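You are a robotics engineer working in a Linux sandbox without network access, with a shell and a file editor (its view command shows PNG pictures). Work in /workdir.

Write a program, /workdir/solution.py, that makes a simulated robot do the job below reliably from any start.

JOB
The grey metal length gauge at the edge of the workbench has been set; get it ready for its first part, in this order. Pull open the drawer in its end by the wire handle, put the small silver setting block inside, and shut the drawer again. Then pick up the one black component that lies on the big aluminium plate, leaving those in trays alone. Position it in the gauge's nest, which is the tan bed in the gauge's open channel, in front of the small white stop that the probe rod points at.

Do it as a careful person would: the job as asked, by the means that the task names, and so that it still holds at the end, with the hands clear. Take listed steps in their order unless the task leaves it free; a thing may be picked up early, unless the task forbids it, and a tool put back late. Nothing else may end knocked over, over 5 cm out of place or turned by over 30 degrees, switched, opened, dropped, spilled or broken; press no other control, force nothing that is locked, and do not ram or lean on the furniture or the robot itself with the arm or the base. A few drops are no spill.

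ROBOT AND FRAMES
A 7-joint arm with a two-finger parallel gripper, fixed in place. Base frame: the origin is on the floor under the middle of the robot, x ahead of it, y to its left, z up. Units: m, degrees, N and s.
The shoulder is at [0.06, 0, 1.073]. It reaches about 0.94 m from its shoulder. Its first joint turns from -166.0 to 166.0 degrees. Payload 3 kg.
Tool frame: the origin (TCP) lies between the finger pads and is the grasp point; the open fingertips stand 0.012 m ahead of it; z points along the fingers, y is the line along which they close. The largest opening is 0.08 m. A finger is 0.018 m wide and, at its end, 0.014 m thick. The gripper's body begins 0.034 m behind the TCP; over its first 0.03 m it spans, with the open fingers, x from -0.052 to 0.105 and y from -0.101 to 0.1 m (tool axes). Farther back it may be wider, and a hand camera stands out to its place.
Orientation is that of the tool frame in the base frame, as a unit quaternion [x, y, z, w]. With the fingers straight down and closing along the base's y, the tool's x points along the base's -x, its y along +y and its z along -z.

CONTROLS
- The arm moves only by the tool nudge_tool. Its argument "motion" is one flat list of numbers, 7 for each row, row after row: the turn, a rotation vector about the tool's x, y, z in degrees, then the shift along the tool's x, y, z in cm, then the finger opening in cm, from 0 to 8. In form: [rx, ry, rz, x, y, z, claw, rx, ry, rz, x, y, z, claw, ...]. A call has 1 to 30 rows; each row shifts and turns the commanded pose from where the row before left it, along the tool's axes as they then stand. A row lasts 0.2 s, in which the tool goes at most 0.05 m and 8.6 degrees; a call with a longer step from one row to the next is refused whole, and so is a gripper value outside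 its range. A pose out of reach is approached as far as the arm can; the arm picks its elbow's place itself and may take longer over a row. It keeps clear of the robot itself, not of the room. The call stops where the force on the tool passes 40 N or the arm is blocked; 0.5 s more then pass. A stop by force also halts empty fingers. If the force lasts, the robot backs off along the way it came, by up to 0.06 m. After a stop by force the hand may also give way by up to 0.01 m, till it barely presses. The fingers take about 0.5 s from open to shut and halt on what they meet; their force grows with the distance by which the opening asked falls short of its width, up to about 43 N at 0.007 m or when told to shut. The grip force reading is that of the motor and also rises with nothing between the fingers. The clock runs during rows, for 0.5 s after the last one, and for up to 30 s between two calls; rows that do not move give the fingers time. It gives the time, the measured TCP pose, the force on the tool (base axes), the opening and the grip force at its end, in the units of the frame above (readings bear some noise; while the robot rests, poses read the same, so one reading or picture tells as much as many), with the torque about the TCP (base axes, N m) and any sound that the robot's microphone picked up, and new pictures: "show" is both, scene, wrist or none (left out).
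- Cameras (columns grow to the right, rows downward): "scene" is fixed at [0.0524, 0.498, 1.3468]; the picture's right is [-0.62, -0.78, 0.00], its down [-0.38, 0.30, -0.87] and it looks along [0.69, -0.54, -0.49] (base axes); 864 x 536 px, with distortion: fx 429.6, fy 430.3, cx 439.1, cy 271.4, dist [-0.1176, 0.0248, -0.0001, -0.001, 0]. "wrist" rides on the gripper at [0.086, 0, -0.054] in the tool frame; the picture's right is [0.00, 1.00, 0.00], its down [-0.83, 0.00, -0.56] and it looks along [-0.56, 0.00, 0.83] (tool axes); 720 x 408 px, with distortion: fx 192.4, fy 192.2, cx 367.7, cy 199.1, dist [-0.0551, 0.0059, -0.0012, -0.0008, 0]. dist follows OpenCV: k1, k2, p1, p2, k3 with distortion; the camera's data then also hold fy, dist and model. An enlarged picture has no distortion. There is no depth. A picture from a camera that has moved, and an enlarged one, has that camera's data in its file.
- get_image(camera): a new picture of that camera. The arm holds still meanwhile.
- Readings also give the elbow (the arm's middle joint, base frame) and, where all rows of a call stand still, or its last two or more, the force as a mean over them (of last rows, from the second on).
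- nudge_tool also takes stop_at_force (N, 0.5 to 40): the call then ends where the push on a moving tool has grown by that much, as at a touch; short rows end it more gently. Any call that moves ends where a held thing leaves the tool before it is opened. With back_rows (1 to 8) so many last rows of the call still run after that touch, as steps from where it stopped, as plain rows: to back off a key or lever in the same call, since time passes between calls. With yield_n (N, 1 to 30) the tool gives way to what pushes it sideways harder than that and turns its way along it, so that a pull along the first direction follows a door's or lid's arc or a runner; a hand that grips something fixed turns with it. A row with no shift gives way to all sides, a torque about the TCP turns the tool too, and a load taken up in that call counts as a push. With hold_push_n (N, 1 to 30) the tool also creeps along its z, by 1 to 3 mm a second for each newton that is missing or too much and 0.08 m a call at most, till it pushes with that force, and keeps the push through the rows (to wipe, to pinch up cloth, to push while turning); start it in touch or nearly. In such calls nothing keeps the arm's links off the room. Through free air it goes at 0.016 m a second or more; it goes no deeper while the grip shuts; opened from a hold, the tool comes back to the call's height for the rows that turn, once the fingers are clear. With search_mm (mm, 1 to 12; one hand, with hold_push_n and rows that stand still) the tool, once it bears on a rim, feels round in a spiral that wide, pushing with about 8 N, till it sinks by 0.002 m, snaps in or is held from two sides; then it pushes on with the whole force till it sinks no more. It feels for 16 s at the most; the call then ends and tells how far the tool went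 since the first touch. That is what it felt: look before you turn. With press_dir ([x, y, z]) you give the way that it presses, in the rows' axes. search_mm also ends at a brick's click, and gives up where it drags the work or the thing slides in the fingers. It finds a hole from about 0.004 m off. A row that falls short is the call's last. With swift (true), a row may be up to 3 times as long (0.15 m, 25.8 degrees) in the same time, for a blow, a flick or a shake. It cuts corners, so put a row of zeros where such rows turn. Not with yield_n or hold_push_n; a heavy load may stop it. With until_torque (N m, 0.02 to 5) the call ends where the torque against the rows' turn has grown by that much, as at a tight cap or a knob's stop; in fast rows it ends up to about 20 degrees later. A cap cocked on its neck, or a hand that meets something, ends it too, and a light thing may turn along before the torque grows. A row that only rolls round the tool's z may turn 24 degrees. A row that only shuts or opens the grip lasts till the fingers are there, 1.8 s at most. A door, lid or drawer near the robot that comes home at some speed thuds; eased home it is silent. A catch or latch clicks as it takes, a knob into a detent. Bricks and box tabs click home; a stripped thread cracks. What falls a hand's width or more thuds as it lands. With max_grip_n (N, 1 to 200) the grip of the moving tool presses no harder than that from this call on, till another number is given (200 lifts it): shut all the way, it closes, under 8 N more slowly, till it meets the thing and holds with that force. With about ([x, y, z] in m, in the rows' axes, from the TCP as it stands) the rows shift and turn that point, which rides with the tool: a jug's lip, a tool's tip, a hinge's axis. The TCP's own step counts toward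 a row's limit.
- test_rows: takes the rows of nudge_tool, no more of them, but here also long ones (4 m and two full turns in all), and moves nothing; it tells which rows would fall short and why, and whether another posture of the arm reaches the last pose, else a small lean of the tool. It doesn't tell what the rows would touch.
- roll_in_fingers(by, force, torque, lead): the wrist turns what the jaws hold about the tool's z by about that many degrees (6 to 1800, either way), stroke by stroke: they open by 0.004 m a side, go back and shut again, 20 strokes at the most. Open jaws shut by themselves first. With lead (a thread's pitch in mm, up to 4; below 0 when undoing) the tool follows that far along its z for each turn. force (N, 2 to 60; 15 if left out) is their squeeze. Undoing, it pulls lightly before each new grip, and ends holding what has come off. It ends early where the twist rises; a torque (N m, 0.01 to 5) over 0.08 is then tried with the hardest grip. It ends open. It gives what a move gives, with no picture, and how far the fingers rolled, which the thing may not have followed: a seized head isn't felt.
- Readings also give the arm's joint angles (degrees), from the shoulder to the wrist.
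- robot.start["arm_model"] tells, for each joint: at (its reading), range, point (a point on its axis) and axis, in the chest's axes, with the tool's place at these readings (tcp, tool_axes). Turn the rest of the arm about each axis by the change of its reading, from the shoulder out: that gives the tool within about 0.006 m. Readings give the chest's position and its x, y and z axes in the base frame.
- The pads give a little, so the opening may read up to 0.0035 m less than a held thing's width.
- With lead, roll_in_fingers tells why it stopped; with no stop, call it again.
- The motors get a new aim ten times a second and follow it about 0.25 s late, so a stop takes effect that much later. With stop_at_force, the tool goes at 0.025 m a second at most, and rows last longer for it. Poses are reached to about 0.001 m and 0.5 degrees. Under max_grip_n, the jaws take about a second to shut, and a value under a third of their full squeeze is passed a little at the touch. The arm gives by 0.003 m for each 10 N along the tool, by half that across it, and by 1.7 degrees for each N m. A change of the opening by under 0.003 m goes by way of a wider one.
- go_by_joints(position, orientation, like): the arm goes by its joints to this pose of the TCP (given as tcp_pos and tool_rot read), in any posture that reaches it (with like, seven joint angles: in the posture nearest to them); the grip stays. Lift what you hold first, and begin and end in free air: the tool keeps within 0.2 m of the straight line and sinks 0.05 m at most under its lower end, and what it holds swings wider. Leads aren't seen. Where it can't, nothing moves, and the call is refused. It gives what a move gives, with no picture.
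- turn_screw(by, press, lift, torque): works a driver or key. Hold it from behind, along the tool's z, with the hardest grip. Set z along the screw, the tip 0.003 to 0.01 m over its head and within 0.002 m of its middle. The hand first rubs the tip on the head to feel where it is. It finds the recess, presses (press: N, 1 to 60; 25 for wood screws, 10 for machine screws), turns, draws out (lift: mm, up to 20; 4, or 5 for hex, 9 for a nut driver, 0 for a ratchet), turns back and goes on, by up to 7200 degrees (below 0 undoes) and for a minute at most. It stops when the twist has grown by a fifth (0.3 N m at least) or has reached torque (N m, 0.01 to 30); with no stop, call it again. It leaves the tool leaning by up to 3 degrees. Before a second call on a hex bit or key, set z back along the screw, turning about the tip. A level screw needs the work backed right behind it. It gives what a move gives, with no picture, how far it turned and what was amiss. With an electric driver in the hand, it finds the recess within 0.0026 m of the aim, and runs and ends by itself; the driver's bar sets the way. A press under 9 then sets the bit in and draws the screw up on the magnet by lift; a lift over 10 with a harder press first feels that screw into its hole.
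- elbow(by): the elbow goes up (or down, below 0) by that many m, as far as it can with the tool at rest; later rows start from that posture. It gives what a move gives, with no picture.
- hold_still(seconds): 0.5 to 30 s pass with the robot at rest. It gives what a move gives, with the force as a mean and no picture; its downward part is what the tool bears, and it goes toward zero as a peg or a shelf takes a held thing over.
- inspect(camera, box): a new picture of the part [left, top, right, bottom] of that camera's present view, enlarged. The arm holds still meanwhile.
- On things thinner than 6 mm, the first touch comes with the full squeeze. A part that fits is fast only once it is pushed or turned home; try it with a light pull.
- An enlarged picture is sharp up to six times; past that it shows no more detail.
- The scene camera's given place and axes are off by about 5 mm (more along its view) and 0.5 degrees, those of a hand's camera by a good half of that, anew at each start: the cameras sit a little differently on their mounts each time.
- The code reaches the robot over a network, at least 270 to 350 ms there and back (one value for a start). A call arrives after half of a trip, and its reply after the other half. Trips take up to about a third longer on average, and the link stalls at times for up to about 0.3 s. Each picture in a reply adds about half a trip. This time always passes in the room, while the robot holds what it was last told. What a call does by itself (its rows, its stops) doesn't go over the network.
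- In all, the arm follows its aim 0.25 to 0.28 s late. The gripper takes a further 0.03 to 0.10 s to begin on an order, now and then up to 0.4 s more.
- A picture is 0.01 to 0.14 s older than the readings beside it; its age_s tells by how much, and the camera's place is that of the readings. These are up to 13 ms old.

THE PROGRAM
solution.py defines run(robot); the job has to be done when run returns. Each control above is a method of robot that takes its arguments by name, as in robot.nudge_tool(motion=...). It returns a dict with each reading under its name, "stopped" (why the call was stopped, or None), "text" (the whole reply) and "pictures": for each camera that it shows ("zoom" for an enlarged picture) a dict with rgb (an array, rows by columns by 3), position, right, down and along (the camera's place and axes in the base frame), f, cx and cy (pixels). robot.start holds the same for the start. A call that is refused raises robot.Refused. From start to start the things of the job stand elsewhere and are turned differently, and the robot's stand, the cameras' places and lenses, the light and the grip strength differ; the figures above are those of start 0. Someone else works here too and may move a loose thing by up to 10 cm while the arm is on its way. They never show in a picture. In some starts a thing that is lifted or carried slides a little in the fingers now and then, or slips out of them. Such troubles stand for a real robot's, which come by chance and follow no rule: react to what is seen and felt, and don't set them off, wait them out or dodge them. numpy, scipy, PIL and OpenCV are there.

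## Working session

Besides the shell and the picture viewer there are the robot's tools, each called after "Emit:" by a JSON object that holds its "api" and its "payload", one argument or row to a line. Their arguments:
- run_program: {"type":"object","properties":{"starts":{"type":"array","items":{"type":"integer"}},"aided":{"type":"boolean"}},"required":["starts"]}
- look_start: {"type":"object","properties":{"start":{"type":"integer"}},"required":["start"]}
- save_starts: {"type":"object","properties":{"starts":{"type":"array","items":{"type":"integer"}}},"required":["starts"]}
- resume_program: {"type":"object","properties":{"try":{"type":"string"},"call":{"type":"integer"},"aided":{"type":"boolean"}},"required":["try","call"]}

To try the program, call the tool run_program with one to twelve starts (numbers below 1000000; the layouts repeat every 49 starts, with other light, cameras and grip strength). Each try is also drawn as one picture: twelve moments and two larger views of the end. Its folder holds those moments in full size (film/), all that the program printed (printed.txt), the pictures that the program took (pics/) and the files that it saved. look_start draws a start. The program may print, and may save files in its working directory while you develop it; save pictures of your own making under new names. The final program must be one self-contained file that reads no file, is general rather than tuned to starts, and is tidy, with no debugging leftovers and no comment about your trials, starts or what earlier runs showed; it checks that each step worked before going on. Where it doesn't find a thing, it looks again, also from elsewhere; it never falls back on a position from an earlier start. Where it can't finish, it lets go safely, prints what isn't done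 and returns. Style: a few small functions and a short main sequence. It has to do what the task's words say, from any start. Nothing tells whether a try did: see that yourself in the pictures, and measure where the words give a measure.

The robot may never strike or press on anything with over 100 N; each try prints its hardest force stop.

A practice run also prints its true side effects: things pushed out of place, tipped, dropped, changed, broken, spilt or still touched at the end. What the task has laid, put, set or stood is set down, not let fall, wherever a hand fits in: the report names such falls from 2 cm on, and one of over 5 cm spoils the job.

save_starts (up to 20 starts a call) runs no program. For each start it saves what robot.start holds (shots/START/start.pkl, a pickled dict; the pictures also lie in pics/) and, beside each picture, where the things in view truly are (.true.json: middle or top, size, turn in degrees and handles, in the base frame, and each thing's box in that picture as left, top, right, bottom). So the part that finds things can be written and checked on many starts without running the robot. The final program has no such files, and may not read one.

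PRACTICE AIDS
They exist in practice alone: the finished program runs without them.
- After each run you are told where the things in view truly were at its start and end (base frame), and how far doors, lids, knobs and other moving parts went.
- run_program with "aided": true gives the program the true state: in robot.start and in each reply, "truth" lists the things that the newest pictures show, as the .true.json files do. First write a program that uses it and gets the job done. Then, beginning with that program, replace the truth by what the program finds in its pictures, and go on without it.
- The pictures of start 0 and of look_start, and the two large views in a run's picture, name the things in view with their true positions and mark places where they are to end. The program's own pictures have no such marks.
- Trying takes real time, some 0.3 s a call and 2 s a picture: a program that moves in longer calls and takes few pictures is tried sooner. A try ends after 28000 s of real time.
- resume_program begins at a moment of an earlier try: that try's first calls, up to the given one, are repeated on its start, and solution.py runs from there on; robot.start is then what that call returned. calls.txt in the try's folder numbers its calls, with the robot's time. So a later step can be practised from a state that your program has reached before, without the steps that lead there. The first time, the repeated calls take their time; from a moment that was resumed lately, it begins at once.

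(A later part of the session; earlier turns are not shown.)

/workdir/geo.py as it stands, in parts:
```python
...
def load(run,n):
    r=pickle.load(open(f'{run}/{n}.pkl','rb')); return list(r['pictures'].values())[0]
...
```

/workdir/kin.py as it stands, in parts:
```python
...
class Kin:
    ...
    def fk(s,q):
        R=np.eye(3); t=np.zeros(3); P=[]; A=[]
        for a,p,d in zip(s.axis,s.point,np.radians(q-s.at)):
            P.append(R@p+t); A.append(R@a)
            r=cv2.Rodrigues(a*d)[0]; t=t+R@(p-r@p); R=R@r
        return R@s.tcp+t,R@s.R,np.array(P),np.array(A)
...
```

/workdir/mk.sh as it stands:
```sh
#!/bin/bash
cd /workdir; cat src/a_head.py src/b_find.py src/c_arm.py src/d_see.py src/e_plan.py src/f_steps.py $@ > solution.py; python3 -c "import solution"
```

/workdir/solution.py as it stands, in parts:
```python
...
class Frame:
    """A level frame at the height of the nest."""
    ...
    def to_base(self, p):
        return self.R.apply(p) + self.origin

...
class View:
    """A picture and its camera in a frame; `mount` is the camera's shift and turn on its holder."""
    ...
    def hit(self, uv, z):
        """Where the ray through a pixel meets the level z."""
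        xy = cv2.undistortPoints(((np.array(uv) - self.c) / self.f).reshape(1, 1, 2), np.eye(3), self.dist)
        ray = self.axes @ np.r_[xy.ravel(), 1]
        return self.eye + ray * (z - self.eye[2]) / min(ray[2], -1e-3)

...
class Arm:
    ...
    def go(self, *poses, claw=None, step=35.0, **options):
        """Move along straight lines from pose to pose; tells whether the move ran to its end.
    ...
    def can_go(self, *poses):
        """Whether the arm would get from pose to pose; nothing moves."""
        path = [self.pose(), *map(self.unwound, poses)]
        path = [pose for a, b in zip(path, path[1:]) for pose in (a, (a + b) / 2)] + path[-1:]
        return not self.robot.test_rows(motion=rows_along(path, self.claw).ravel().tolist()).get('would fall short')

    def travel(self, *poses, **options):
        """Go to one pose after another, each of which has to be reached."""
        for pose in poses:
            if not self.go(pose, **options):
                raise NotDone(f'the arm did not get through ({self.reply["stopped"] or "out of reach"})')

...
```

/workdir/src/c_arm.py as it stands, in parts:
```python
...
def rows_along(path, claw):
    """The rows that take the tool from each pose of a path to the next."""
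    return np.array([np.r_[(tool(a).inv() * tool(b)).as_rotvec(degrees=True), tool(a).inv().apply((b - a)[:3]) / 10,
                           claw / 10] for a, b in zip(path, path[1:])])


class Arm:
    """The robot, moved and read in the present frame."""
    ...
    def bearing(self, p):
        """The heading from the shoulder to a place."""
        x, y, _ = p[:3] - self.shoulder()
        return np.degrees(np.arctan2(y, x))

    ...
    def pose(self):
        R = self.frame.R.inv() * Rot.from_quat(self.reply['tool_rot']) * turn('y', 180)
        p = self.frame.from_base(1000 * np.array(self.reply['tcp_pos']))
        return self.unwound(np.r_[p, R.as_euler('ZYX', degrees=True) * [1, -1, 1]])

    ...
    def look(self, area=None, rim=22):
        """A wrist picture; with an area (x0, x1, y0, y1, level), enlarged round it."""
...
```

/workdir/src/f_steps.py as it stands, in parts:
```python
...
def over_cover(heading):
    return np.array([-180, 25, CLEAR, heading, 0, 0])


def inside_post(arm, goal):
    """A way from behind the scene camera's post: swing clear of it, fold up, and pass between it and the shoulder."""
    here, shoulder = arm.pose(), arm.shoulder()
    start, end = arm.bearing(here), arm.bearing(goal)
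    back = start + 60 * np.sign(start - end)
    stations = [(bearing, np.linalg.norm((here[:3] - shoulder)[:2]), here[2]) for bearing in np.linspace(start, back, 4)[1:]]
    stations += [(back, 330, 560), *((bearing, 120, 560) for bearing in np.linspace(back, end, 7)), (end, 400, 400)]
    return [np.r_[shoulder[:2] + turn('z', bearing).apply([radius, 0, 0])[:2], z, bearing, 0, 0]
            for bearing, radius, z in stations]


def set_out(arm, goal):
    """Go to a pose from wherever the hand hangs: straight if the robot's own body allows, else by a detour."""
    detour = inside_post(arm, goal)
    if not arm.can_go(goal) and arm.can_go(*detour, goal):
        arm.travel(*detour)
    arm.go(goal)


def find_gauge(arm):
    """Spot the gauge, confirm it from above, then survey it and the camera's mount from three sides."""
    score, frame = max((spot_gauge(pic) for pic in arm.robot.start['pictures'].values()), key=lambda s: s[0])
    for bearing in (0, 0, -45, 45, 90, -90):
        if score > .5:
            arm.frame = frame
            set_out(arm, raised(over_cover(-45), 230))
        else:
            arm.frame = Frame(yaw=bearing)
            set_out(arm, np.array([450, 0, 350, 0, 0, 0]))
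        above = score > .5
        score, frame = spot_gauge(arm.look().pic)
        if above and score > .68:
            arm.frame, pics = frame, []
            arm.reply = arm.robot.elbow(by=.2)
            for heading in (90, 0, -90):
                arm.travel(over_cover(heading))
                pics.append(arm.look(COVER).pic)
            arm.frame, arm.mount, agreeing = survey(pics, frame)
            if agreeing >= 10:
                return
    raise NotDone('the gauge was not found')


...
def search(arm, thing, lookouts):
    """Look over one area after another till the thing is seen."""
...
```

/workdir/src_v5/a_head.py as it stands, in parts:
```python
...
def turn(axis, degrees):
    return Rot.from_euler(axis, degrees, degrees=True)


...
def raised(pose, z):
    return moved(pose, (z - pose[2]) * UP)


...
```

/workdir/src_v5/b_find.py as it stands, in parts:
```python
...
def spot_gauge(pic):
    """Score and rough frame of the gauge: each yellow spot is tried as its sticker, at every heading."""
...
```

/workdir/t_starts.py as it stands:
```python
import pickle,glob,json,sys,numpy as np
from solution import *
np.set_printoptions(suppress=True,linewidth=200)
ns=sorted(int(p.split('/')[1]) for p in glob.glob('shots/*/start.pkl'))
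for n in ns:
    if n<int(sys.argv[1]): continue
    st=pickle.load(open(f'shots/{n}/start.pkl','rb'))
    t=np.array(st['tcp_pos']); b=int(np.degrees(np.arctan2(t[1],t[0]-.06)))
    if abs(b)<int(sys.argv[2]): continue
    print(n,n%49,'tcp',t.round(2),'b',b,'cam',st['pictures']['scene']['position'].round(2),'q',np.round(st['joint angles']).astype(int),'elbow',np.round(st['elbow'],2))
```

Emit:
{"api": "save_starts", "payload": {
  "starts": [11299,11282,11283,11316,11348,11331,11332,11365,11397,11380,11381,11414,11446,11429,11430,11463,11495,11478,11479,11512]
}}

```text
shots/11299: start.pkl, pics/000_scene.true.json, pics/000_wrist.true.json
shots/11282: start.pkl, pics/000_scene.true.json, pics/000_wrist.true.json
shots/11283: start.pkl, pics/000_scene.true.json, pics/000_wrist.true.json
shots/11316: start.pkl, pics/000_scene.true.json, pics/000_wrist.true.json
shots/11348: start.pkl, pics/000_scene.true.json, pics/000_wrist.true.json
shots/11331: start.pkl, pics/000_scene.true.json, pics/000_wrist.true.json
shots/11332: start.pkl, pics/000_scene.true.json, pics/000_wrist.true.json
shots/11365: start.pkl, pics/000_scene.true.json, pics/000_wrist.true.json
shots/11397: start.pkl, pics/000_scene.true.json, pics/000_wrist.true.json
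shots/11380: start.pkl, pics/000_scene.true.json, pics/000_wrist.true.json
shots/11381: start.pkl, pics/000_scene.true.json, pics/000_wrist.true.json
shots/11414: start.pkl, pics/000_scene.true.json, pics/000_wrist.true.json
shots/11446: start.pkl, pics/000_scene.true.json, pics/000_wrist.true.json
shots/11429: start.pkl, pics/000_scene.true.json, pics/000_wrist.true.json
shots/11430: start.pkl, pics/000_scene.true.json, pics/000_wrist.true.json
shots/11463: start.pkl, pics/000_scene.true.json, pics/000_wrist.true.json
shots/11495: start.pkl, pics/000_scene.true.json, pics/000_wrist.true.json
shots/11478: start.pkl, pics/000_scene.true.json, pics/000_wrist.true.json
shots/11479: start.pkl, pics/000_scene.true.json, pics/000_wrist.true.json
shots/11512: start.pkl, pics/000_scene.true.json, pics/000_wrist.true.json
```

```bash
cd /workdir && python3 t_starts.py 9000 92; python3 - <<'E'
import pickle,glob,json,numpy as np
from solution import *
np.set_printoptions(suppress=True,linewidth=200)
st=pickle.load(open('shots/10269/start.pkl','rb'))
v=View(st['pictures']['scene'],Frame()); w=View(st['pictures']['wrist'],Frame())
for z in (-120,-92,-60): print(z+832,v.hit((318,198),z).round(),w.hit((278,103),z).round())
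from kin import Kin
k=Kin(st)
for q in (st['joint angles'],[17,-80,58,133,60,106,45],[-11,-90,62,125,73,113,10]):
    x,R,P,A=k.fk(np.array(q,float)); print(x.round(3),'elbow',P[3].round(3),'wrist',P[4].round(3),'j6 axis',A[5].round(2))
E
```

```text
9823 23 tcp [-0.22  0.51  1.15] b 118 cam [0.22 0.5  1.51] q [125   4  -6 101   0  75 118] elbow [0.   0.09 1.38]
9914 16 tcp [-0.09  0.45  1.12] b 108 cam [0.22 0.65 1.51] q [ 70 -18  34 127  11  69  99] elbow [ 0.01 -0.02  1.39]
9921 23 tcp [0.01 0.42 1.13] b 96 cam [0.05 0.65 1.51] q [ 60 -29  31 134  16  72  83] elbow [-0.02 -0.06  1.38]
10012 16 tcp [-0.09  0.46  1.05] b 108 cam [0.22 0.65 1.51] q [ 60 -14  46 133  12  58  99] elbow [-0.    0.01  1.39]
10171 28 tcp [-0.01  0.5   1.16] b 98 cam [0.05 0.5  1.5 ] q [ 38 -19  54 117  16  74  86] elbow [-0.02  0.02  1.39]
10269 28 tcp [-0.14  0.35  1.12] b 119 cam [0.22 0.65 1.51] q [ 64 -42  46 138  29  76  94] elbow [-0.07 -0.13  1.35]
10362 23 tcp [-0.18  0.46  1.08] b 117 cam [0.22 0.65 1.51] q [112  -6   5 123   1  62 117] elbow [0.03 0.05 1.4 ]
10411 23 tcp [-0.16  0.46  1.06] b 115 cam [0.22 0.5  1.35] q [ 91  -6  24 127   3  59 114] elbow [0.03 0.04 1.4 ]
10416 28 tcp [-0.01  0.37  1.09] b 100 cam [0.22 0.65 1.51] q [ 68 -35  28 145  17  68  85] elbow [-0.02 -0.1   1.37]
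10509 23 tcp [-0.15  0.37  1.16] b 119 cam [0.05 0.5  1.51] q [ 56 -42  49 129  31  82  93] elbow [-0.09 -0.11  1.35]
10656 23 tcp [-0.09  0.45  1.1 ] b 108 cam [0.05 0.65 1.51] q [ 72 -16  33 129  10  65 100] elbow [ 0.01 -0.    1.4 ]
10661 28 tcp [-0.1   0.48  1.07] b 108 cam [0.22 0.65 1.51] q [ 58 -11  49 127   9  61 101] elbow [0.01 0.03 1.39]
10754 23 tcp [0.04 0.42 1.1 ] b 93 cam [0.22 0.65 1.51] q [ 63 -26  27 137  13  67  83] elbow [-0.01 -0.05  1.39]
10894 16 tcp [-0.03  0.43  1.11] b 101 cam [0.22 0.65 1.5 ] q [ 62 -25  35 133  15  69  88] elbow [-0.02 -0.04  1.39]
10895 17 tcp [-0.18  0.38  1.16] b 122 cam [0.05 0.5  1.5 ] q [ 56 -37  53 125  29  81  97] elbow [-0.08 -0.08  1.35]
10993 17 tcp [-0.1   0.48  1.1 ] b 108 cam [ 0.4  -0.65  1.51] q [ 63 -13  43 125  10  65 101] elbow [0.   0.02 1.39]
11283 13 tcp [-0.2  -0.51  1.06] b -116 cam [ 0.4  -0.5   1.51] q [-117    4    0  116    0   61 -117] elbow [ 0.01 -0.09  1.38]
11299 29 tcp [-0.04 -0.45  1.06] b -102 cam [ 0.22 -0.65  1.35] q [-100  -14   -2  136    0   59 -102] elbow [ 0.06 -0.    1.4 ]
11316 46 tcp [-0.13 -0.4   1.05] b -115 cam [ 0.4  -0.5   1.51] q [-114  -16   -1  139    0   57 -115] elbow [0.06 0.01 1.4 ]
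11332 13 tcp [ 0.03 -0.5   1.1 ] b -93 cam [ 0.4  -0.5   1.51] q [-92 -10  -2 125   0  64 -93] elbow [ 0.06 -0.03  1.4 ]
11348 29 tcp [-0.18 -0.37  1.12] b -123 cam [ 0.4  -0.65  1.51] q [-121  -21   -2  133   -1   68 -123] elbow [0.08 0.03 1.4 ]
11380 12 tcp [-0.05 -0.45  1.07] b -103 cam [ 0.4  -0.65  1.51] q [-102  -14   -2  135   -1   60 -103] elbow [0.06 0.   1.4 ]
11381 13 tcp [-0.15 -0.5   1.15] b -112 cam [ 0.4  -0.5   1.51] q [-109   -4   -3  110    0   73 -113] elbow [ 0.03 -0.06  1.39]
11397 29 tcp [-0.04 -0.55  1.1 ] b -100 cam [ 0.4  -0.65  1.51] q [ -99    2   -2  112    0   66 -101] elbow [ 0.04 -0.09  1.39]
11414 46 tcp [-0.19 -0.41  1.11] b -121 cam [ 0.05 -0.5   1.5 ] q [-120  -14   -2  128    0   66 -121] elbow [ 0.06 -0.    1.4 ]
11512 46 tcp [-0.13 -0.36  1.14] b -117 cam [ 0.4  -0.65  1.51] q [-114  -27   -3  136   -1   71 -116] elbow [0.08 0.07 1.39]
712 [-190.  141. -120.] [-167.  154. -120.]
740 [-176.  159.  -92.] [-170.  166.  -92.]
772 [-159.  180.  -60.] [-174.  180.  -60.]
[-0.137  0.351  1.119] elbow [-0.066 -0.123  1.348] wrist [-0.131  0.263  1.326] j6 axis [-1.   -0.06 -0.  ]
[-0.069  0.39   1.104] elbow [-0.251 -0.022  1.171] wrist [-0.115  0.319  1.312] j6 axis [-0.84  0.54  0.  ]
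[0.04  0.472 1.074] elbow [-0.236  0.132  1.112] wrist [-0.026  0.416  1.282] j6 axis [-0.65  0.76 -0.  ]
```

```bash
cd /workdir && cat > src/x_post.py <<'E'

def _way(arm, goal, swing, out, r, z, hmode):
    here, shoulder = arm.pose(), arm.shoulder()
    start, end = arm.bearing(here), arm.bearing(goal)
    back = start + swing * np.sign(start - end)
    h0 = here[3] - start
    st = [(b, out, here[2], b + h0 * k) for b, k in zip(np.linspace(start, back, 4)[1:], hmode)]
    st += [(back, 330, z, back), *((b, r, z, b) for b in np.linspace(back, end, 7)), (end, 400, 400, end)]
    return [np.r_[shoulder[:2] + turn('z', b).apply([rad, 0, 0])[:2], zz, h, 0, 0] for b, rad, zz, h in st]

def _run(robot):
    import re
    arm = Arm(robot)
    score, arm.frame = max((spot_gauge(pic) for pic in arm.robot.start['pictures'].values()), key=lambda s: s[0])
    goal = raised(over_cover(-45), 230)
    def test(poses):
        path = [arm.pose(), *map(arm.unwound, poses)]
        path = [pose for a, b in zip(path, path[1:]) for pose in (a, (a + b) / 2)] + path[-1:]
        r = robot.test_rows(motion=rows_along(path, 80).ravel().tolist()).get('would fall short')
        return 'ok' if not r else re.search(r'row (\d+)', r).group(1) + ('' if 'body' in r else '*')
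    print('direct', test([goal]))
    for swing in (60,):
        for out in (480, 520, 560):
            for hmode in ((0, 0, 0), (.67, .33, 0)):
                print(swing, out, hmode, [test(_way(arm, goal, swing, out, r, z, hmode) + [goal]) for r, z in ((120, 560), (100, 560), (120, 600), (100, 600), (80, 600), (130, 520))])
E
./mk.sh src/dbg.py src/x_post.py
```

```text
(no output)
```

Emit:
{"api": "run_program", "payload": {
  "starts": [6055,10269,10509,10895]
}}

```text
start 6055: the program ran to its end; ended at 14 s after 37 calls; force stops 0; side effects: none; picture: runs/055_start6055/film.png
truly, at the start (base frame, m): gauge drawer middle [0.131, 0.504, 0.79], slid to 0.0 (shut 0.0, open 0.15); setting block middle [0.164, 0.494, 0.837], turned 61.0 degrees; finished component middle [0.355, 0.785, 0.868], turned -148.0 degrees; gauge nest top [0.155, 0.7, 0.832], turned 90.0 degrees
truly, at the end (base frame, m): gauge drawer middle [0.131, 0.504, 0.79], slid to 0.0 (shut 0.0, open 0.15); setting block middle [0.164, 0.494, 0.837], turned 61.0 degrees; finished component middle [0.355, 0.785, 0.868], turned -148.0 degrees; gauge nest top [0.155, 0.7, 0.832], turned 90.0 degrees
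truly, parts that move: gauge drawer slides from 0 (shut) to 150 (open) mm: 0 at the start, 0 to 0 on the way, 0 at the end
direct 1
60 480 (0, 0, 0) ['ok', 'ok', 'ok', 'ok', 'ok', 'ok']
60 480 (0.67, 0.33, 0) ['ok', 'ok', 'ok', 'ok', 'ok', 'ok']
60 520 (0, 0, 0) ['ok', 'ok', 'ok', 'ok', 'ok', 'ok']
60 520 (0.67, 0.33, 0) ['ok', 'ok', 'ok', 'ok', 'ok', 'ok']
60 560 (0, 0, 0) ['ok', 'ok', 'ok', 'ok', 'ok', 'ok']
60 560 (0.67, 0.33, 0) ['ok', 'ok', 'ok', 'ok', 'ok', 'ok']

start 10269: the program ran to its end; ended at 12 s after 37 calls; force stops 0; side effects: none; picture: runs/055_start10269/film.png
truly, at the start (base frame, m): gauge drawer middle [0.131, 0.504, 0.79], slid to 0.0 (shut 0.0, open 0.15); setting block middle [0.164, 0.494, 0.837], turned 61.0 degrees; finished component middle [0.355, 0.785, 0.868], turned -148.0 degrees; gauge nest top [0.155, 0.7, 0.832], turned 90.0 degrees
truly, at the end (base frame, m): gauge drawer middle [0.131, 0.504, 0.79], slid to 0.0 (shut 0.0, open 0.15); setting block middle [0.164, 0.494, 0.837], turned 61.0 degrees; finished component middle [0.355, 0.785, 0.868], turned -148.0 degrees; gauge nest top [0.155, 0.7, 0.832], turned 90.0 degrees
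truly, parts that move: gauge drawer slides from 0 (shut) to 150 (open) mm: 0 at the start, 0 to 0 on the way, 0 at the end
direct 1
60 480 (0, 0, 0) ['ok', 'ok', 'ok', 'ok', 'ok', 'ok']
60 480 (0.67, 0.33, 0) ['ok', 'ok', 'ok', 'ok', 'ok', 'ok']
60 520 (0, 0, 0) ['ok', 'ok', 'ok', 'ok', 'ok', 'ok']
60 520 (0.67, 0.33, 0) ['ok', 'ok', 'ok', 'ok', 'ok', 'ok']
60 560 (0, 0, 0) ['ok', 'ok', 'ok', 'ok', '24', 'ok']
60 560 (0.67, 0.33, 0) ['ok', 'ok', 'ok', 'ok', 'ok', 'ok']

start 10509: the program ran to its end; ended at 14 s after 37 calls; force stops 0; side effects: none; picture: runs/055_start10509/film.png
truly, at the start (base frame, m): gauge drawer middle [0.131, 0.504, 0.79], slid to 0.0 (shut 0.0, open 0.15); setting block middle [0.164, 0.551, 0.837], turned -170.0 degrees; finished component middle [0.366, 0.775, 0.868], turned -73.0 degrees; gauge nest top [0.155, 0.7, 0.832], turned 90.0 degrees
truly, at the end (base frame, m): gauge drawer middle [0.131, 0.504, 0.79], slid to 0.0 (shut 0.0, open 0.15); setting block middle [0.164, 0.551, 0.837], turned -170.0 degrees; finished component middle [0.366, 0.775, 0.868], turned -73.0 degrees; gauge nest top [0.155, 0.7, 0.832], turned 90.0 degrees
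truly, parts that move: gauge drawer slides from 0 (shut) to 150 (open) mm: 0 at the start, 0 to 0 on the way, 0 at the end
direct 1
60 480 (0, 0, 0) ['ok', 'ok', 'ok', 'ok', 'ok', 'ok']
60 480 (0.67, 0.33, 0) ['ok', 'ok', 'ok', 'ok', 'ok', 'ok']
60 520 (0, 0, 0) ['ok', 'ok', 'ok', 'ok', 'ok', 'ok']
60 520 (0.67, 0.33, 0) ['ok', 'ok', 'ok', 'ok', 'ok', 'ok']
60 560 (0, 0, 0) ['ok', 'ok', 'ok', 'ok', 'ok', 'ok']
60 560 (0.67, 0.33, 0) ['ok', 'ok', 'ok', 'ok', 'ok', 'ok']

start 10895: the program ran to its end; ended at 14 s after 37 calls; force stops 0; side effects: none; picture: runs/055_start10895/film.png
truly, at the start (base frame, m): gauge drawer middle [0.161, 0.52, 0.79], slid to 0.0 (shut 0.0, open 0.15); setting block middle [0.124, 0.583, 0.837], turned 175.0 degrees; finished component middle [0.205, 0.849, 0.868], turned 113.0 degrees; gauge nest top [0.039, 0.675, 0.832], turned 135.0 degrees; thin air tube middle [-0.04, 0.599, 0.821]
truly, at the end (base frame, m): gauge drawer middle [0.161, 0.52, 0.79], slid to 0.0 (shut 0.0, open 0.15); setting block middle [0.124, 0.583, 0.837], turned 175.0 degrees; finished component middle [0.205, 0.849, 0.868], turned 113.0 degrees; gauge nest top [0.039, 0.675, 0.832], turned 135.0 degrees; thin air tube middle [-0.04, 0.599, 0.821]
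truly, parts that move: gauge drawer slides from 0 (shut) to 150 (open) mm: 0 at the start, 0 to 0 on the way, 0 at the end
direct 2
60 480 (0, 0, 0) ['ok', 'ok', 'ok', 'ok', 'ok', 'ok']
60 480 (0.67, 0.33, 0) ['ok', 'ok', 'ok', 'ok', 'ok', 'ok']
60 520 (0, 0, 0) ['ok', 'ok', 'ok', 'ok', 'ok', 'ok']
60 520 (0.67, 0.33, 0) ['ok', 'ok', 'ok', 'ok', 'ok', 'ok']
60 560 (0, 0, 0) ['ok', 'ok', 'ok', 'ok', 'ok', 'ok']
60 560 (0.67, 0.33, 0) ['ok', 'ok', 'ok', 'ok', 'ok', 'ok']
```

```bash
cd /workdir && python3 - <<'E'
p='src/f_steps.py'; s=open(p).read()
a=s.index('def inside_post'); b=s.index('def find_gauge')
s=s[:a]+'''def inside_post(arm, goal):
    """A way out from behind the scene camera's post: swing clear of it, fold up, and pass it on the inside."""
    start, end = arm.bearing(arm.pose()), arm.bearing(goal)
    back = start + 60 * np.sign(start - end)
    stations = [(bearing, 500, arm.pose()[2]) for bearing in np.linspace(start, back, 4)[1:]]
    stations += [(back, 330, 580), *((bearing, 110, 580) for bearing in np.linspace(back, end, 7)), (end, 400, 400)]
    return [np.r_[(arm.shoulder() + turn('z', bearing).apply([radius, 0, 0]))[:2], z, bearing, 0, 0]
            for bearing, radius, z in stations]


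def set_out(arm, goal):
    """Go to a pose from wherever the hand hangs: straight if the robot's own body allows, else by a detour."""
    if not arm.can_go(goal):
        detour = inside_post(arm, goal)
        if arm.can_go(*detour, goal):
            arm.travel(*detour)
    arm.go(goal)


'''+s[b:]
s=s.replace("for bearing in (0, 0, -45, 45, 90, -90):","for bearing in (0, 0, 45, 90, 0, -45, -90, 0):")
open(p,'w').write(s)
E
./mk.sh src/dbg.py; python3 - <<'E'
import pickle,numpy as np
from solution import *
r=[]
for n in range(49):
    st=pickle.load(open(f'shots/{n}/start.pkl','rb'))
    s,f=max((spot_gauge(p) for p in st['pictures'].values()),key=lambda s:s[0])
    g=f.to_base([-180,25,0])/1000; b=np.degrees(np.arctan2(g[1],g[0]-.06))
    r.append((int(b),int((b-f.yaw+180)%360-180)))
print(sorted(r))
E
```

```text
[(-76, -31), (-75, -30), (-72, -27), (-72, -27), (-71, -26), (-68, -26), (-68, -23), (-68, -23), (-67, -22), (-43, -43), (-34, -37), (-31, -31), (-25, -25), (-20, -23), (-20, -23), (-19, -19), (-17, -17), (-17, -17), (-9, -54), (8, -36), (18, -26), (18, -26), (23, -21), (26, -18), (26, -18), (26, -15), (27, -17), (27, -17), (28, -13), (30, -11), (39, -98), (41, -48), (47, -42), (62, -27), (68, -18), (69, -20), (71, -21), (71, -18), (72, -17), (74, -15), (75, -17), (75, -14), (75, -14), (77, -12), (78, -11), (79, -58), (81, -11), (82, -7), (82, -7)]
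```

Emit:
{"api": "run_program", "payload": {
  "starts": [6055,10269,10509,10895]
}}

```text
start 6055: the program ran to its end; ended at 16 s after 7 calls; force stops 0; side effects: none; picture: runs/056_start6055/film.png
truly, at the start (base frame, m): gauge drawer middle [0.131, 0.504, 0.79], slid to 0.0 (shut 0.0, open 0.15); setting block middle [0.164, 0.494, 0.837], turned 61.0 degrees; finished component middle [0.355, 0.785, 0.868], turned -148.0 degrees; gauge nest top [0.155, 0.7, 0.832], turned 90.0 degrees
truly, at the end (base frame, m): gauge drawer middle [0.131, 0.504, 0.79], slid to 0.0 (shut 0.0, open 0.15); setting block middle [0.164, 0.494, 0.837], turned 61.0 degrees; finished component middle [0.355, 0.785, 0.868], turned -148.0 degrees; gauge nest top [0.155, 0.7, 0.832], turned 90.0 degrees
truly, parts that move: gauge drawer slides from 0 (shut) to 150 (open) mm: 0 at the start, 0 to 0 on the way, 0 at the end
Not done: open the drawer; put the block in; shut the drawer; put the component in the nest. Reason: the arm did not get through (stopped in row 4: the arm was blocked (forearm on something outside); the commanded pose is now the measured one).

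start 10269: the program ran to its end; ended at 15 s after 7 calls; force stops 0; side effects: none; picture: runs/056_start10269/film.png
truly, at the start (base frame, m): gauge drawer middle [0.131, 0.504, 0.79], slid to 0.0 (shut 0.0, open 0.15); setting block middle [0.164, 0.494, 0.837], turned 61.0 degrees; finished component middle [0.355, 0.785, 0.868], turned -148.0 degrees; gauge nest top [0.155, 0.7, 0.832], turned 90.0 degrees
truly, at the end (base frame, m): gauge drawer middle [0.131, 0.504, 0.79], slid to 0.0 (shut 0.0, open 0.15); setting block middle [0.164, 0.494, 0.837], turned 61.0 degrees; finished component middle [0.355, 0.785, 0.868], turned -148.0 degrees; gauge nest top [0.155, 0.7, 0.832], turned 90.0 degrees
truly, parts that move: gauge drawer slides from 0 (shut) to 150 (open) mm: 0 at the start, 0 to 0 on the way, 0 at the end
Not done: open the drawer; put the block in; shut the drawer; put the component in the nest. Reason: the arm did not get through (stopped in row 5: the arm was blocked (forearm on something outside); the commanded pose is now the measured one).

start 10509: the program ran to its end; ended at 15 s after 7 calls; force stops 0; side effects: none; picture: runs/056_start10509/film.png
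truly, at the start (base frame, m): gauge drawer middle [0.131, 0.504, 0.79], slid to 0.0 (shut 0.0, open 0.15); setting block middle [0.164, 0.551, 0.837], turned -170.0 degrees; finished component middle [0.366, 0.775, 0.868], turned -73.0 degrees; gauge nest top [0.155, 0.7, 0.832], turned 90.0 degrees
truly, at the end (base frame, m): gauge drawer middle [0.131, 0.504, 0.79], slid to 0.0 (shut 0.0, open 0.15); setting block middle [0.164, 0.551, 0.837], turned -170.0 degrees; finished component middle [0.366, 0.775, 0.868], turned -73.0 degrees; gauge nest top [0.155, 0.7, 0.832], turned 90.0 degrees
truly, parts that move: gauge drawer slides from 0 (shut) to 150 (open) mm: 0 at the start, 0 to 0 on the way, 0 at the end
Not done: open the drawer; put the block in; shut the drawer; put the component in the nest. Reason: the arm did not get through (stopped in row 5: the arm was blocked; the commanded pose is now the measured one).

start 10895: the program ran to its end; ended at 237 s after 114 calls; force stops 0; side effects: none; picture: runs/056_start10895/film.png
truly, at the start (base frame, m): gauge drawer middle [0.161, 0.52, 0.79], slid to 0.0 (shut 0.0, open 0.15); setting block middle [0.124, 0.583, 0.837], turned 175.0 degrees; finished component middle [0.205, 0.849, 0.868], turned 113.0 degrees; gauge nest top [0.039, 0.675, 0.832], turned 135.0 degrees; thin air tube middle [-0.04, 0.599, 0.821]
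truly, at the end (base frame, m): gauge drawer middle [0.161, 0.52, 0.79], slid to -0.0 (shut 0.0, open 0.15); finished component middle [0.04, 0.676, 0.835], turned 44.0 degrees; gauge nest top [0.039, 0.675, 0.832], turned 135.0 degrees; steel rod middle [0.081, 0.606, 0.836], turned 135.0 degrees; gauge probe middle [-0.018, 0.733, 0.836], slid to -0.0 (shut 0.0, open 0.036); nylon shim middle [-0.1, 0.762, 0.902], turned 135.0 degrees; thin air tube middle [-0.04, 0.599, 0.821]; nylon shim middle [-0.107, 0.768, 0.902], turned 135.0 degrees; long nylon shim middle [-0.088, 0.806, 0.902], turned 135.0 degrees; finished component middle [0.204, 0.7, 0.824], turned 135.0 degrees; finished component middle [0.18, 0.723, 0.807], turned 134.0 degrees; finished component middle [0.196, 0.646, 0.807], turned 136.0 degrees; finished component middle [0.227, 0.676, 0.824], turned 134.0 degrees; finished component middle [0.211, 0.754, 0.824], turned 136.0 degrees; finished component middle [0.25, 0.653, 0.824], turned 136.0 degrees; blister tray middle [0.272, 0.722, 0.839], turned 135.0 degrees
truly, parts that move: gauge drawer slides from 0 (shut) to 150 (open) mm: 0 at the start, 0 to 130.7 on the way, -0 at the end; reset button slides from 0 (shut) to 4 (open) mm: -0 at the start, -0 to -0 on the way, -0 at the end; gauge button slides from 0 (shut) to 4 (open) mm: -0 at the start, -0 to -0 on the way, -0 at the end; nip button slides from 0 (shut) to 4 (open) mm: -0 at the start, -0 to -0 on the way, -0 at the end; bench power switch turns from 0 (shut) to 90 (open) degrees: 90 at the start, 90 to 90 on the way, 90 at the end; gauge probe slides from 0 (shut) to 36 (open) mm: -0 at the start, -0 to -0 on the way, -0 at the end; second far bristle tips slides from 0 (shut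) to 28 (open) mm: -0 at the start, -0 to -0 on the way, -0 at the end; far nipper jaw turns from 0 (shut) to 7 (open) degrees: 7 at the start, 7 to 7 on the way, 7 at the end
```

```bash
cd /workdir && for s in 6055 10269 10509; do grep -v miss runs/056_start$s/log.txt | cut -c1-200; done; grep -v miss runs/056_start10895/log.txt | head -20 | cut -c1-200
```

```text
  [3] nudge t6 [-395.1  489.2  240.8] [52.9 -0.2 -0.2] F [ 0.4  0.1 -0.5] w79.9/0 [ 80 -16  59 127  15  62 -12]  
  [4] nudge t8 [-545.6  569.4  239.4] [72.8  0.1  0. ] F [-0.7  0.3  0.5] w79.9/0 [ 93 -20  65 127  20  63 -16]  
  [5] nudge t10 [-726.2  591.6  243. ] [92.5  0.3 -0.2] F [-0.1  1.4  0.4] w79.9/0 [108 -26  69 126  26  66 -19]  
  [6] nudge t13 [-712.5  426.5  580.9] [92.7 -0.1  0.2] F [-0.4 -0.2 -0.2] w79.9/0 [121 -37  31  92  21 119 -26]  
  [7] nudge t15 [-708.3  345.2  578.1] [92.9 -0.2  0.2] F [-0.3  0.3 -1.1] w79.9/0 [121 -49  22 101  20 124 -34] stopped in row 4: the arm was blocked (forearm on something outside); the commanded pos
  [3] nudge t6 [-339.8  475.2  287. ] [46.5 -0.2  0.2] F [ 0.3  0.5 -0.5] w79.8/0 [ 83 -17  51 122  14  69 -11]  
  [4] nudge t8 [-484.4  572.5  286. ] [66.1  0.1 -0.3] F [ 0.4  0.6 -0.3] w79.8/0 [ 94 -21  59 122  19  70 -14]  
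  [5] nudge t10 [-654.   614.8  287.4] [86.2 -0.1  0.1] F [-0.5 -0.5  0.7] w79.8/0 [107 -25  64 122  24  72 -18]  
  [6] nudge t13 [-663.6  443.7  580. ] [86.2  0.5  0.1] F [1.2 0.5 0. ] w79.8/0 [118 -39  30  94  21 119 -26]  
  [7] nudge t15 [-668.5  359.1  578.2] [86.3  0.5  0.5] F [-0.3  0.1 -0.4] w79.8/0 [118 -50  21 102  21 124 -35] stopped in row 5: the arm was blocked (forearm on something outside); the commanded pos
  [3] nudge t6 [-349.2  496.5  325.1] [47.1 -0.3 -0.1] F [-0.6 -0.1 -0.8] w80.0/0 [ 84 -17  50 117  14  75 -11]  
  [4] nudge t8 [-496.   591.2  326.5] [66.6  0.5 -0.1] F [-0.2  0.2 -0.9] w80.0/0 [ 95 -23  57 118  19  76 -15]  
  [5] nudge t10 [-662.7  630.8  328. ] [87.  -0.2  0.2] F [0.3 0.7 0.3] w80.0/0 [107 -27  62 116  24  78 -19]  
  [6] nudge t12 [-672.7  459.5  578.3] [87.2  0.3 -0.2] F [-0.2 -0.6 -0.2] w80.0/0 [118 -39  30  94  21 119 -27]  
  [7] nudge t15 [-676.8  372.9  576.6] [87.2  0.2  0.2] F [ 0.4  0.2 -0.5] w80.0/0 [118 -51  21 102  20 125 -36] stopped in row 5: the arm was blocked; the commanded pose is now the measured one 
  [3] nudge t6 [ 35.4 521.1 325.8] [ 4.4 -0.1  0.1] F [ 0.4 -0.9 -0.3] w80.1/0 [ 87 -18  50 118  14  75 -12]  
  [4] nudge t8 [ -3.5 691.3 325.6] [23.9  0.3 -0.2] F [ 0.6 -0.1  0.6] w80.1/0 [ 97 -22  57 117  19  75 -15]  
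  [5] nudge t10 [-105.2  830.9  326.5] [44.2  0.2 -0. ] F [-0.9 -0.3  0.2] w80.1/0 [110 -28  61 118  25  78 -20]  
  [6] nudge t12 [-222.5  717.7  580.4] [44.1 -0.2  0. ] F [-0.8  0.2  0.1] w80.1/0 [120 -38  31  93  21 119 -26]  
  [7] nudge t15 [-380.5  561.8  579.7] [44.1  0.1  0.2] F [-0.6  1.3 -0.8] w80.1/0 [130 -61   8 107  10 133 -41]  
  [8] nudge t16 [-361.3  533.7  581.2] [26.9 -0.3 -0. ] F [-0.6 -0.7 -0.7] w80.1/0 [122 -59   7 107   8 132 -34]  
  [9] nudge t18 [-351.6  504.7  582.2] [ 9.7  0.3 -0.2] F [ 0.3 -0.9  0.1] w80.1/0 [116 -59   6 108   7 131 -25]  
  [10] nudge t19 [-351.9  470.3  581.9] [-7.  -0.1 -0. ] F [-0.1  0.7  0. ] w80.1/0 [108 -58   4 108   5 130 -18]  
  [11] nudge t20 [-360.7  438.9  581.3] [-24.   -0.1   0.1] F [0.3 0.  0.4] w80.1/0 [102 -58   2 108   2 130 -10]  
  [12] nudge t22 [-378.7  412.4  579.8] [-41.7  -0.1   0.1] F [ 0.3 -0.1  0.5] w80.1/0 [ 95 -58   0 108   0 129  -1]  
  [13] nudge t24 [-403.5  391.   579.8] [-58.3   0.1   0.1] F [ 0.  -0.1 -0.4] w80.1/0 [ 87 -58  -2 108  -2 129   6]  
  [14] nudge t26 [-252.3  143.   399.9] [-58.2  -0.3  -0.2] F [0.4 0.4 1. ] w80.1/0 [ 89 -28  -7 123  -4  85   3]  
  [15] nudge t29 [-179.2   23.9  233.9] [-45.2  -0.   -0.2] F [ 0.5 -0.8  0.9] w80.1/0 [ 88  -1  -9 120   0  60 -13]  
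  [16] pic 1 find_gauge
  [17] elbow t31 [-186.    17.6  233.7] [-42.4   0.1  -0.1] F [ 0.   0.1 -0.4] w80.1/0 [ 88  -1  -9 120   0  60 -13]  
  [18] nudge t35 [-179.2   21.9  162.7] [90.4 -0.3 -0. ] F [0.7 0.5 0.6] w80.1/0 [  83    4   -2  126    0   50 -145]  
  [19] pic 2 find_gauge
  [20] nudge t39 [-180.5   24.8  164.3] [-0.6  0.3 -0.1] F [ 0.6 -0.7  0.1] w80.1/0 [ 82   3  -2 126   0  50 -54]  
  [21] pic 3 find_gauge
  [22] nudge t43 [-180.1   24.2  164.3] [-90.   -0.   -0.1] F [ 0.5  0.4 -0.2] w80.1/0 [ 82   4  -1 126   0  51  35]  
```

View /workdir/runs/056_start10269/film.png

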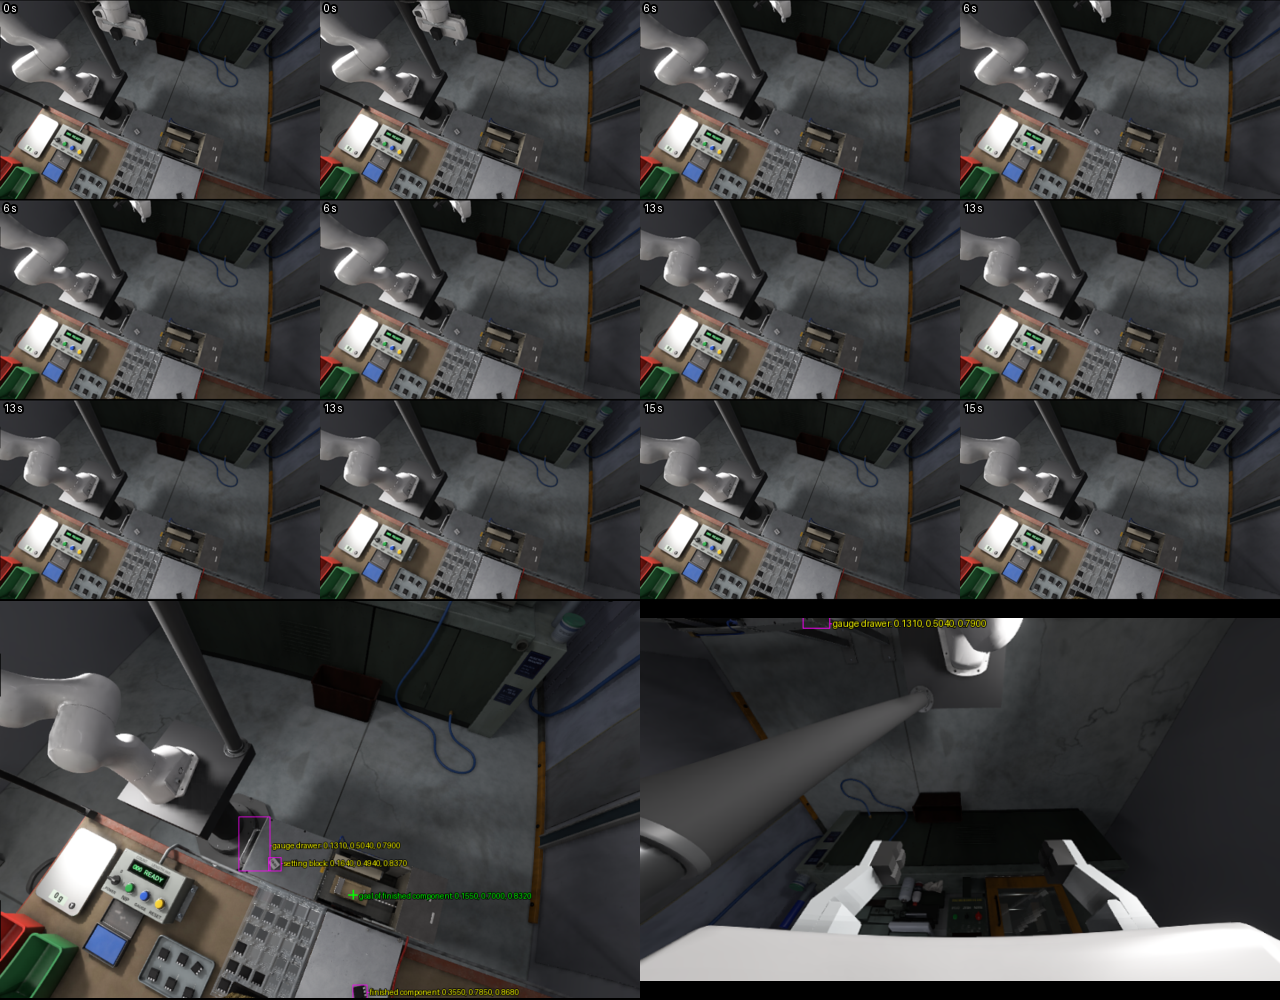

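```bash
cd /workdir && python3 - <<'E'
import pickle,glob,json,numpy as np
from solution import *
np.set_printoptions(suppress=True,linewidth=200)
st=pickle.load(open('shots/10269/start.pkl','rb'))
v=View(st['pictures']['scene'],Frame())
for z in (-40,-30,-20): print(z+832,v.hit((120,288),z).round())
st2=pickle.load(open('shots/6055/start.pkl','rb'))
v=View(st2['pictures']['scene'],Frame())
for z in (-40,-30,-20): print(z+832,v.hit((268,20),z).round())
from kin import Kin
k=Kin(st)
for q in ([121,-49,22,101,20,124,-34],[118,-50,21,102,21,124,-35],[130,-61,8,107,10,133,-41]):
    x,R,P,A=k.fk(np.array(q,float)); print(x.round(3),'elbow',P[3].round(3),'wrist',P[4].round(3),'forearm axis',A[4].round(2))
E
```

```text
792 [ 234. -145.  -40.]
802 [ 234. -134.  -30.]
812 [ 234. -123.  -20.]
792 [ 237. -120.  -40.]
802 [ 234. -109.  -30.]
812 [232. -98. -20.]
[-0.19  -0.006  1.411] elbow [ 0.13  -0.177  1.338] wrist [-0.116 -0.053  1.618] forearm axis [-0.7   0.45  0.56]
[-0.186  0.007  1.41 ] elbow [ 0.124 -0.184  1.335] wrist [-0.11  -0.042  1.617] forearm axis [-0.66  0.49  0.57]
[-0.048 -0.002  1.414] elbow [ 0.203 -0.189  1.298] wrist [ 0.022 -0.058  1.62 ] forearm axis [-0.56  0.46  0.69]
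```

```bash
cd /workdir && cat > src/x_post.py <<'E'

def _run(robot):
    arm = Arm(robot)
    S = arm.shoulder()
    for b, h, p in ((40, 40, 75), (40, -30, 75), (40, -60, 40), (40, 110, 75), (60, 150, 65)):
        P = np.r_[(S + turn('z', b).apply([430, 0, 0]))[:2], 400, h, p, 0]
        print(arm.go(P), arm.pose().round(), arm.reply['stopped']); arm.look()
E
./mk.sh src/dbg.py src/x_post.py
```

```text
(no output)
```

Emit:
{"api": "run_program", "payload": {
  "starts": [28]
}}

```text
start 28: the program ran to its end; ended at 13 s after 10 calls; force stops 0; side effects: none; picture: runs/057_start28/film.png
truly, at the start (base frame, m): gauge drawer middle [0.131, 0.504, 0.79], slid to 0.0 (shut 0.0, open 0.15); setting block middle [0.164, 0.494, 0.837], turned 61.0 degrees; finished component middle [0.355, 0.785, 0.868], turned -148.0 degrees; gauge nest top [0.155, 0.7, 0.832], turned 90.0 degrees; reset button middle [0.367, 0.266, 0.837], slid to -0.0 (shut 0.0, open 0.004); gauge button middle [0.367, 0.217, 0.837], slid to -0.0 (shut 0.0, open 0.004); nip button middle [0.367, 0.167, 0.837], slid to -0.0 (shut 0.0, open 0.004); second left bristle tips middle [0.483, 0.535, 0.928], slid to -0.0 (shut 0.0, open 0.028); first far bristle tips middle [0.454, 0.55, 0.928], slid to -0.0 (shut 0.0, open 0.028); first left bristle tips middle [0.517, 0.531, 0.928], slid to -0.0 (shut 0.0, open 0.028); second left bristle tuft middle [0.483, 0.535, 0.896], turned to 0.0 degrees (shut 0.0, open 50.0); bench power switch middle [0.367, 0.114, 0.84], turned to 90.0 degrees (shut 0.0, open 90.0); far nipper jaw middle [0.483, 0.582, 0.951], turned to 7.0 degrees (shut 0.0, open 7.0); first far bristle tuft middle [0.454, 0.55, 0.895], turned to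 -0.0 degrees (shut 0.0, open 50.0); finished component middle [0.374, 0.503, 0.841], turned 89.0 degrees; second far bristle tips middle [0.448, 0.581, 0.928], slid to -0.0 (shut 0.0, open 0.028)
truly, at the end (base frame, m): gauge drawer middle [0.131, 0.504, 0.79], slid to 0.0 (shut 0.0, open 0.15); setting block middle [0.164, 0.494, 0.837], turned 61.0 degrees; finished component middle [0.355, 0.785, 0.868], turned -148.0 degrees; gauge nest top [0.155, 0.7, 0.832], turned 90.0 degrees; reset button middle [0.367, 0.266, 0.837], slid to -0.0 (shut 0.0, open 0.004); gauge button middle [0.367, 0.217, 0.837], slid to -0.0 (shut 0.0, open 0.004); second left bristle tips middle [0.483, 0.535, 0.928], slid to -0.0 (shut 0.0, open 0.028); nip button middle [0.367, 0.167, 0.837], slid to -0.0 (shut 0.0, open 0.004); first far bristle tips middle [0.454, 0.55, 0.928], slid to -0.0 (shut 0.0, open 0.028); first left bristle tips middle [0.517, 0.531, 0.928], slid to -0.0 (shut 0.0, open 0.028); bench power switch middle [0.367, 0.114, 0.84], turned to 90.0 degrees (shut 0.0, open 90.0); far nipper jaw middle [0.483, 0.582, 0.951], turned to 7.0 degrees (shut 0.0, open 7.0); near nipper jaw middle [0.493, 0.582, 0.951], turned to 7.0 degrees (shut 0.0, open 7.0); second far bristle tips middle [0.448, 0.581, 0.928], slid to -0.0 (shut 0.0, open 0.028); first far bristle tuft middle [0.454, 0.55, 0.895], turned to -0.0 degrees (shut 0.0, open 50.0); first near bristle tips middle [0.536, 0.556, 0.927], slid to -0.0 (shut 0.0, open 0.028)
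truly, parts that move: gauge drawer slides from 0 (shut) to 150 (open) mm: 0 at the start, 0 to 0 on the way, 0 at the end; reset button slides from 0 (shut) to 4 (open) mm: -0 at the start, -0 to -0 on the way, -0 at the end; gauge button slides from 0 (shut) to 4 (open) mm: -0 at the start, -0 to -0 on the way, -0 at the end; nip button slides from 0 (shut) to 4 (open) mm: -0 at the start, -0 to -0 on the way, -0 at the end; second left bristle tips slides from 0 (shut) to 28 (open) mm: -0 at the start, -0 to -0 on the way, -0 at the end; first far bristle tips slides from 0 (shut) to 28 (open) mm: -0 at the start, -0 to -0 on the way, -0 at the end; first left bristle tips slides from 0 (shut) to 28 (open) mm: -0 at the start, -0 to -0 on the way, -0 at the end; second left bristle tuft turns from 0 (shut) to 50 (open) degrees: 0 at the start, 0 to 0 on the way, 0 at the end
True [389. 276. 401.  40.  75.   0.] None
True [389. 276. 400.  -2.  75.  -0.] None
True [389. 276. 400.  -3.  75.   0.] None
True [388. 276. 400.  -1.  75.   0.] None
False [388. 276. 400.  -1.  75.  -0.] None
```

```bash
cd /workdir && grep -v miss runs/057_start28/log.txt | cut -c1-200; ls runs/057_start28/pics; python3 - <<'E'
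import cv2,glob,numpy as np
fs=sorted(glob.glob('runs/057_start28/pics/*_wrist.png'))
ims=[cv2.resize(cv2.imread(f),None,fx=1.3,fy=1.3) for f in fs[1:3]]
ims=[(255*(i/255.)**.6).astype(np.uint8) for i in ims]
cv2.imwrite('v/room.png',np.hstack(ims))
E
```

```text
  [1] nudge t4 [388.6 276.5 400.6] [39.9 74.7  0.1] F [ 0.  -0.6  0.5] w80.1/0 [ 26 -42   2 166 -35 -23  30]  
  [2] pic 1 _run
  [3] nudge t8 [388.8 276.2 400. ] [-2.3 75.4 -0.4] F [ 1.3 -0.2  0.3] w80.1/0 [-15 -44  68 131 135 -32 -84]  
  [4] pic 2 _run
  [5] nudge t9 [388.8 275.9 400.5] [-2.9 75.2  0.2] F [0.6 0.3 0.6] w80.1/0 [-15 -44  68 131 135 -33 -84]  
  [6] pic 3 _run
  [7] nudge t11 [388.5 276.5 400.4] [-0.9 75.2  0.4] F [-0.4  0.4 -0.3] w80.1/0 [-13 -45  66 132 134 -31 -84]  
  [8] pic 4 _run
  [9] nudge t12 [388.5 276.4 400.5] [-0.7 75.2 -0.1] F [-0.6  0.1  0.3] w80.1/0 [-13 -45  66 132 134 -31 -84]  
  [10] pic 5 _run
000_scene.json
000_scene.png
000_wrist.json
000_wrist.png
002_wrist.json
002_wrist.png
005_wrist.json
005_wrist.png
007_wrist.json
007_wrist.png
009_wrist.json
009_wrist.png
011_wrist.json
011_wrist.png
```

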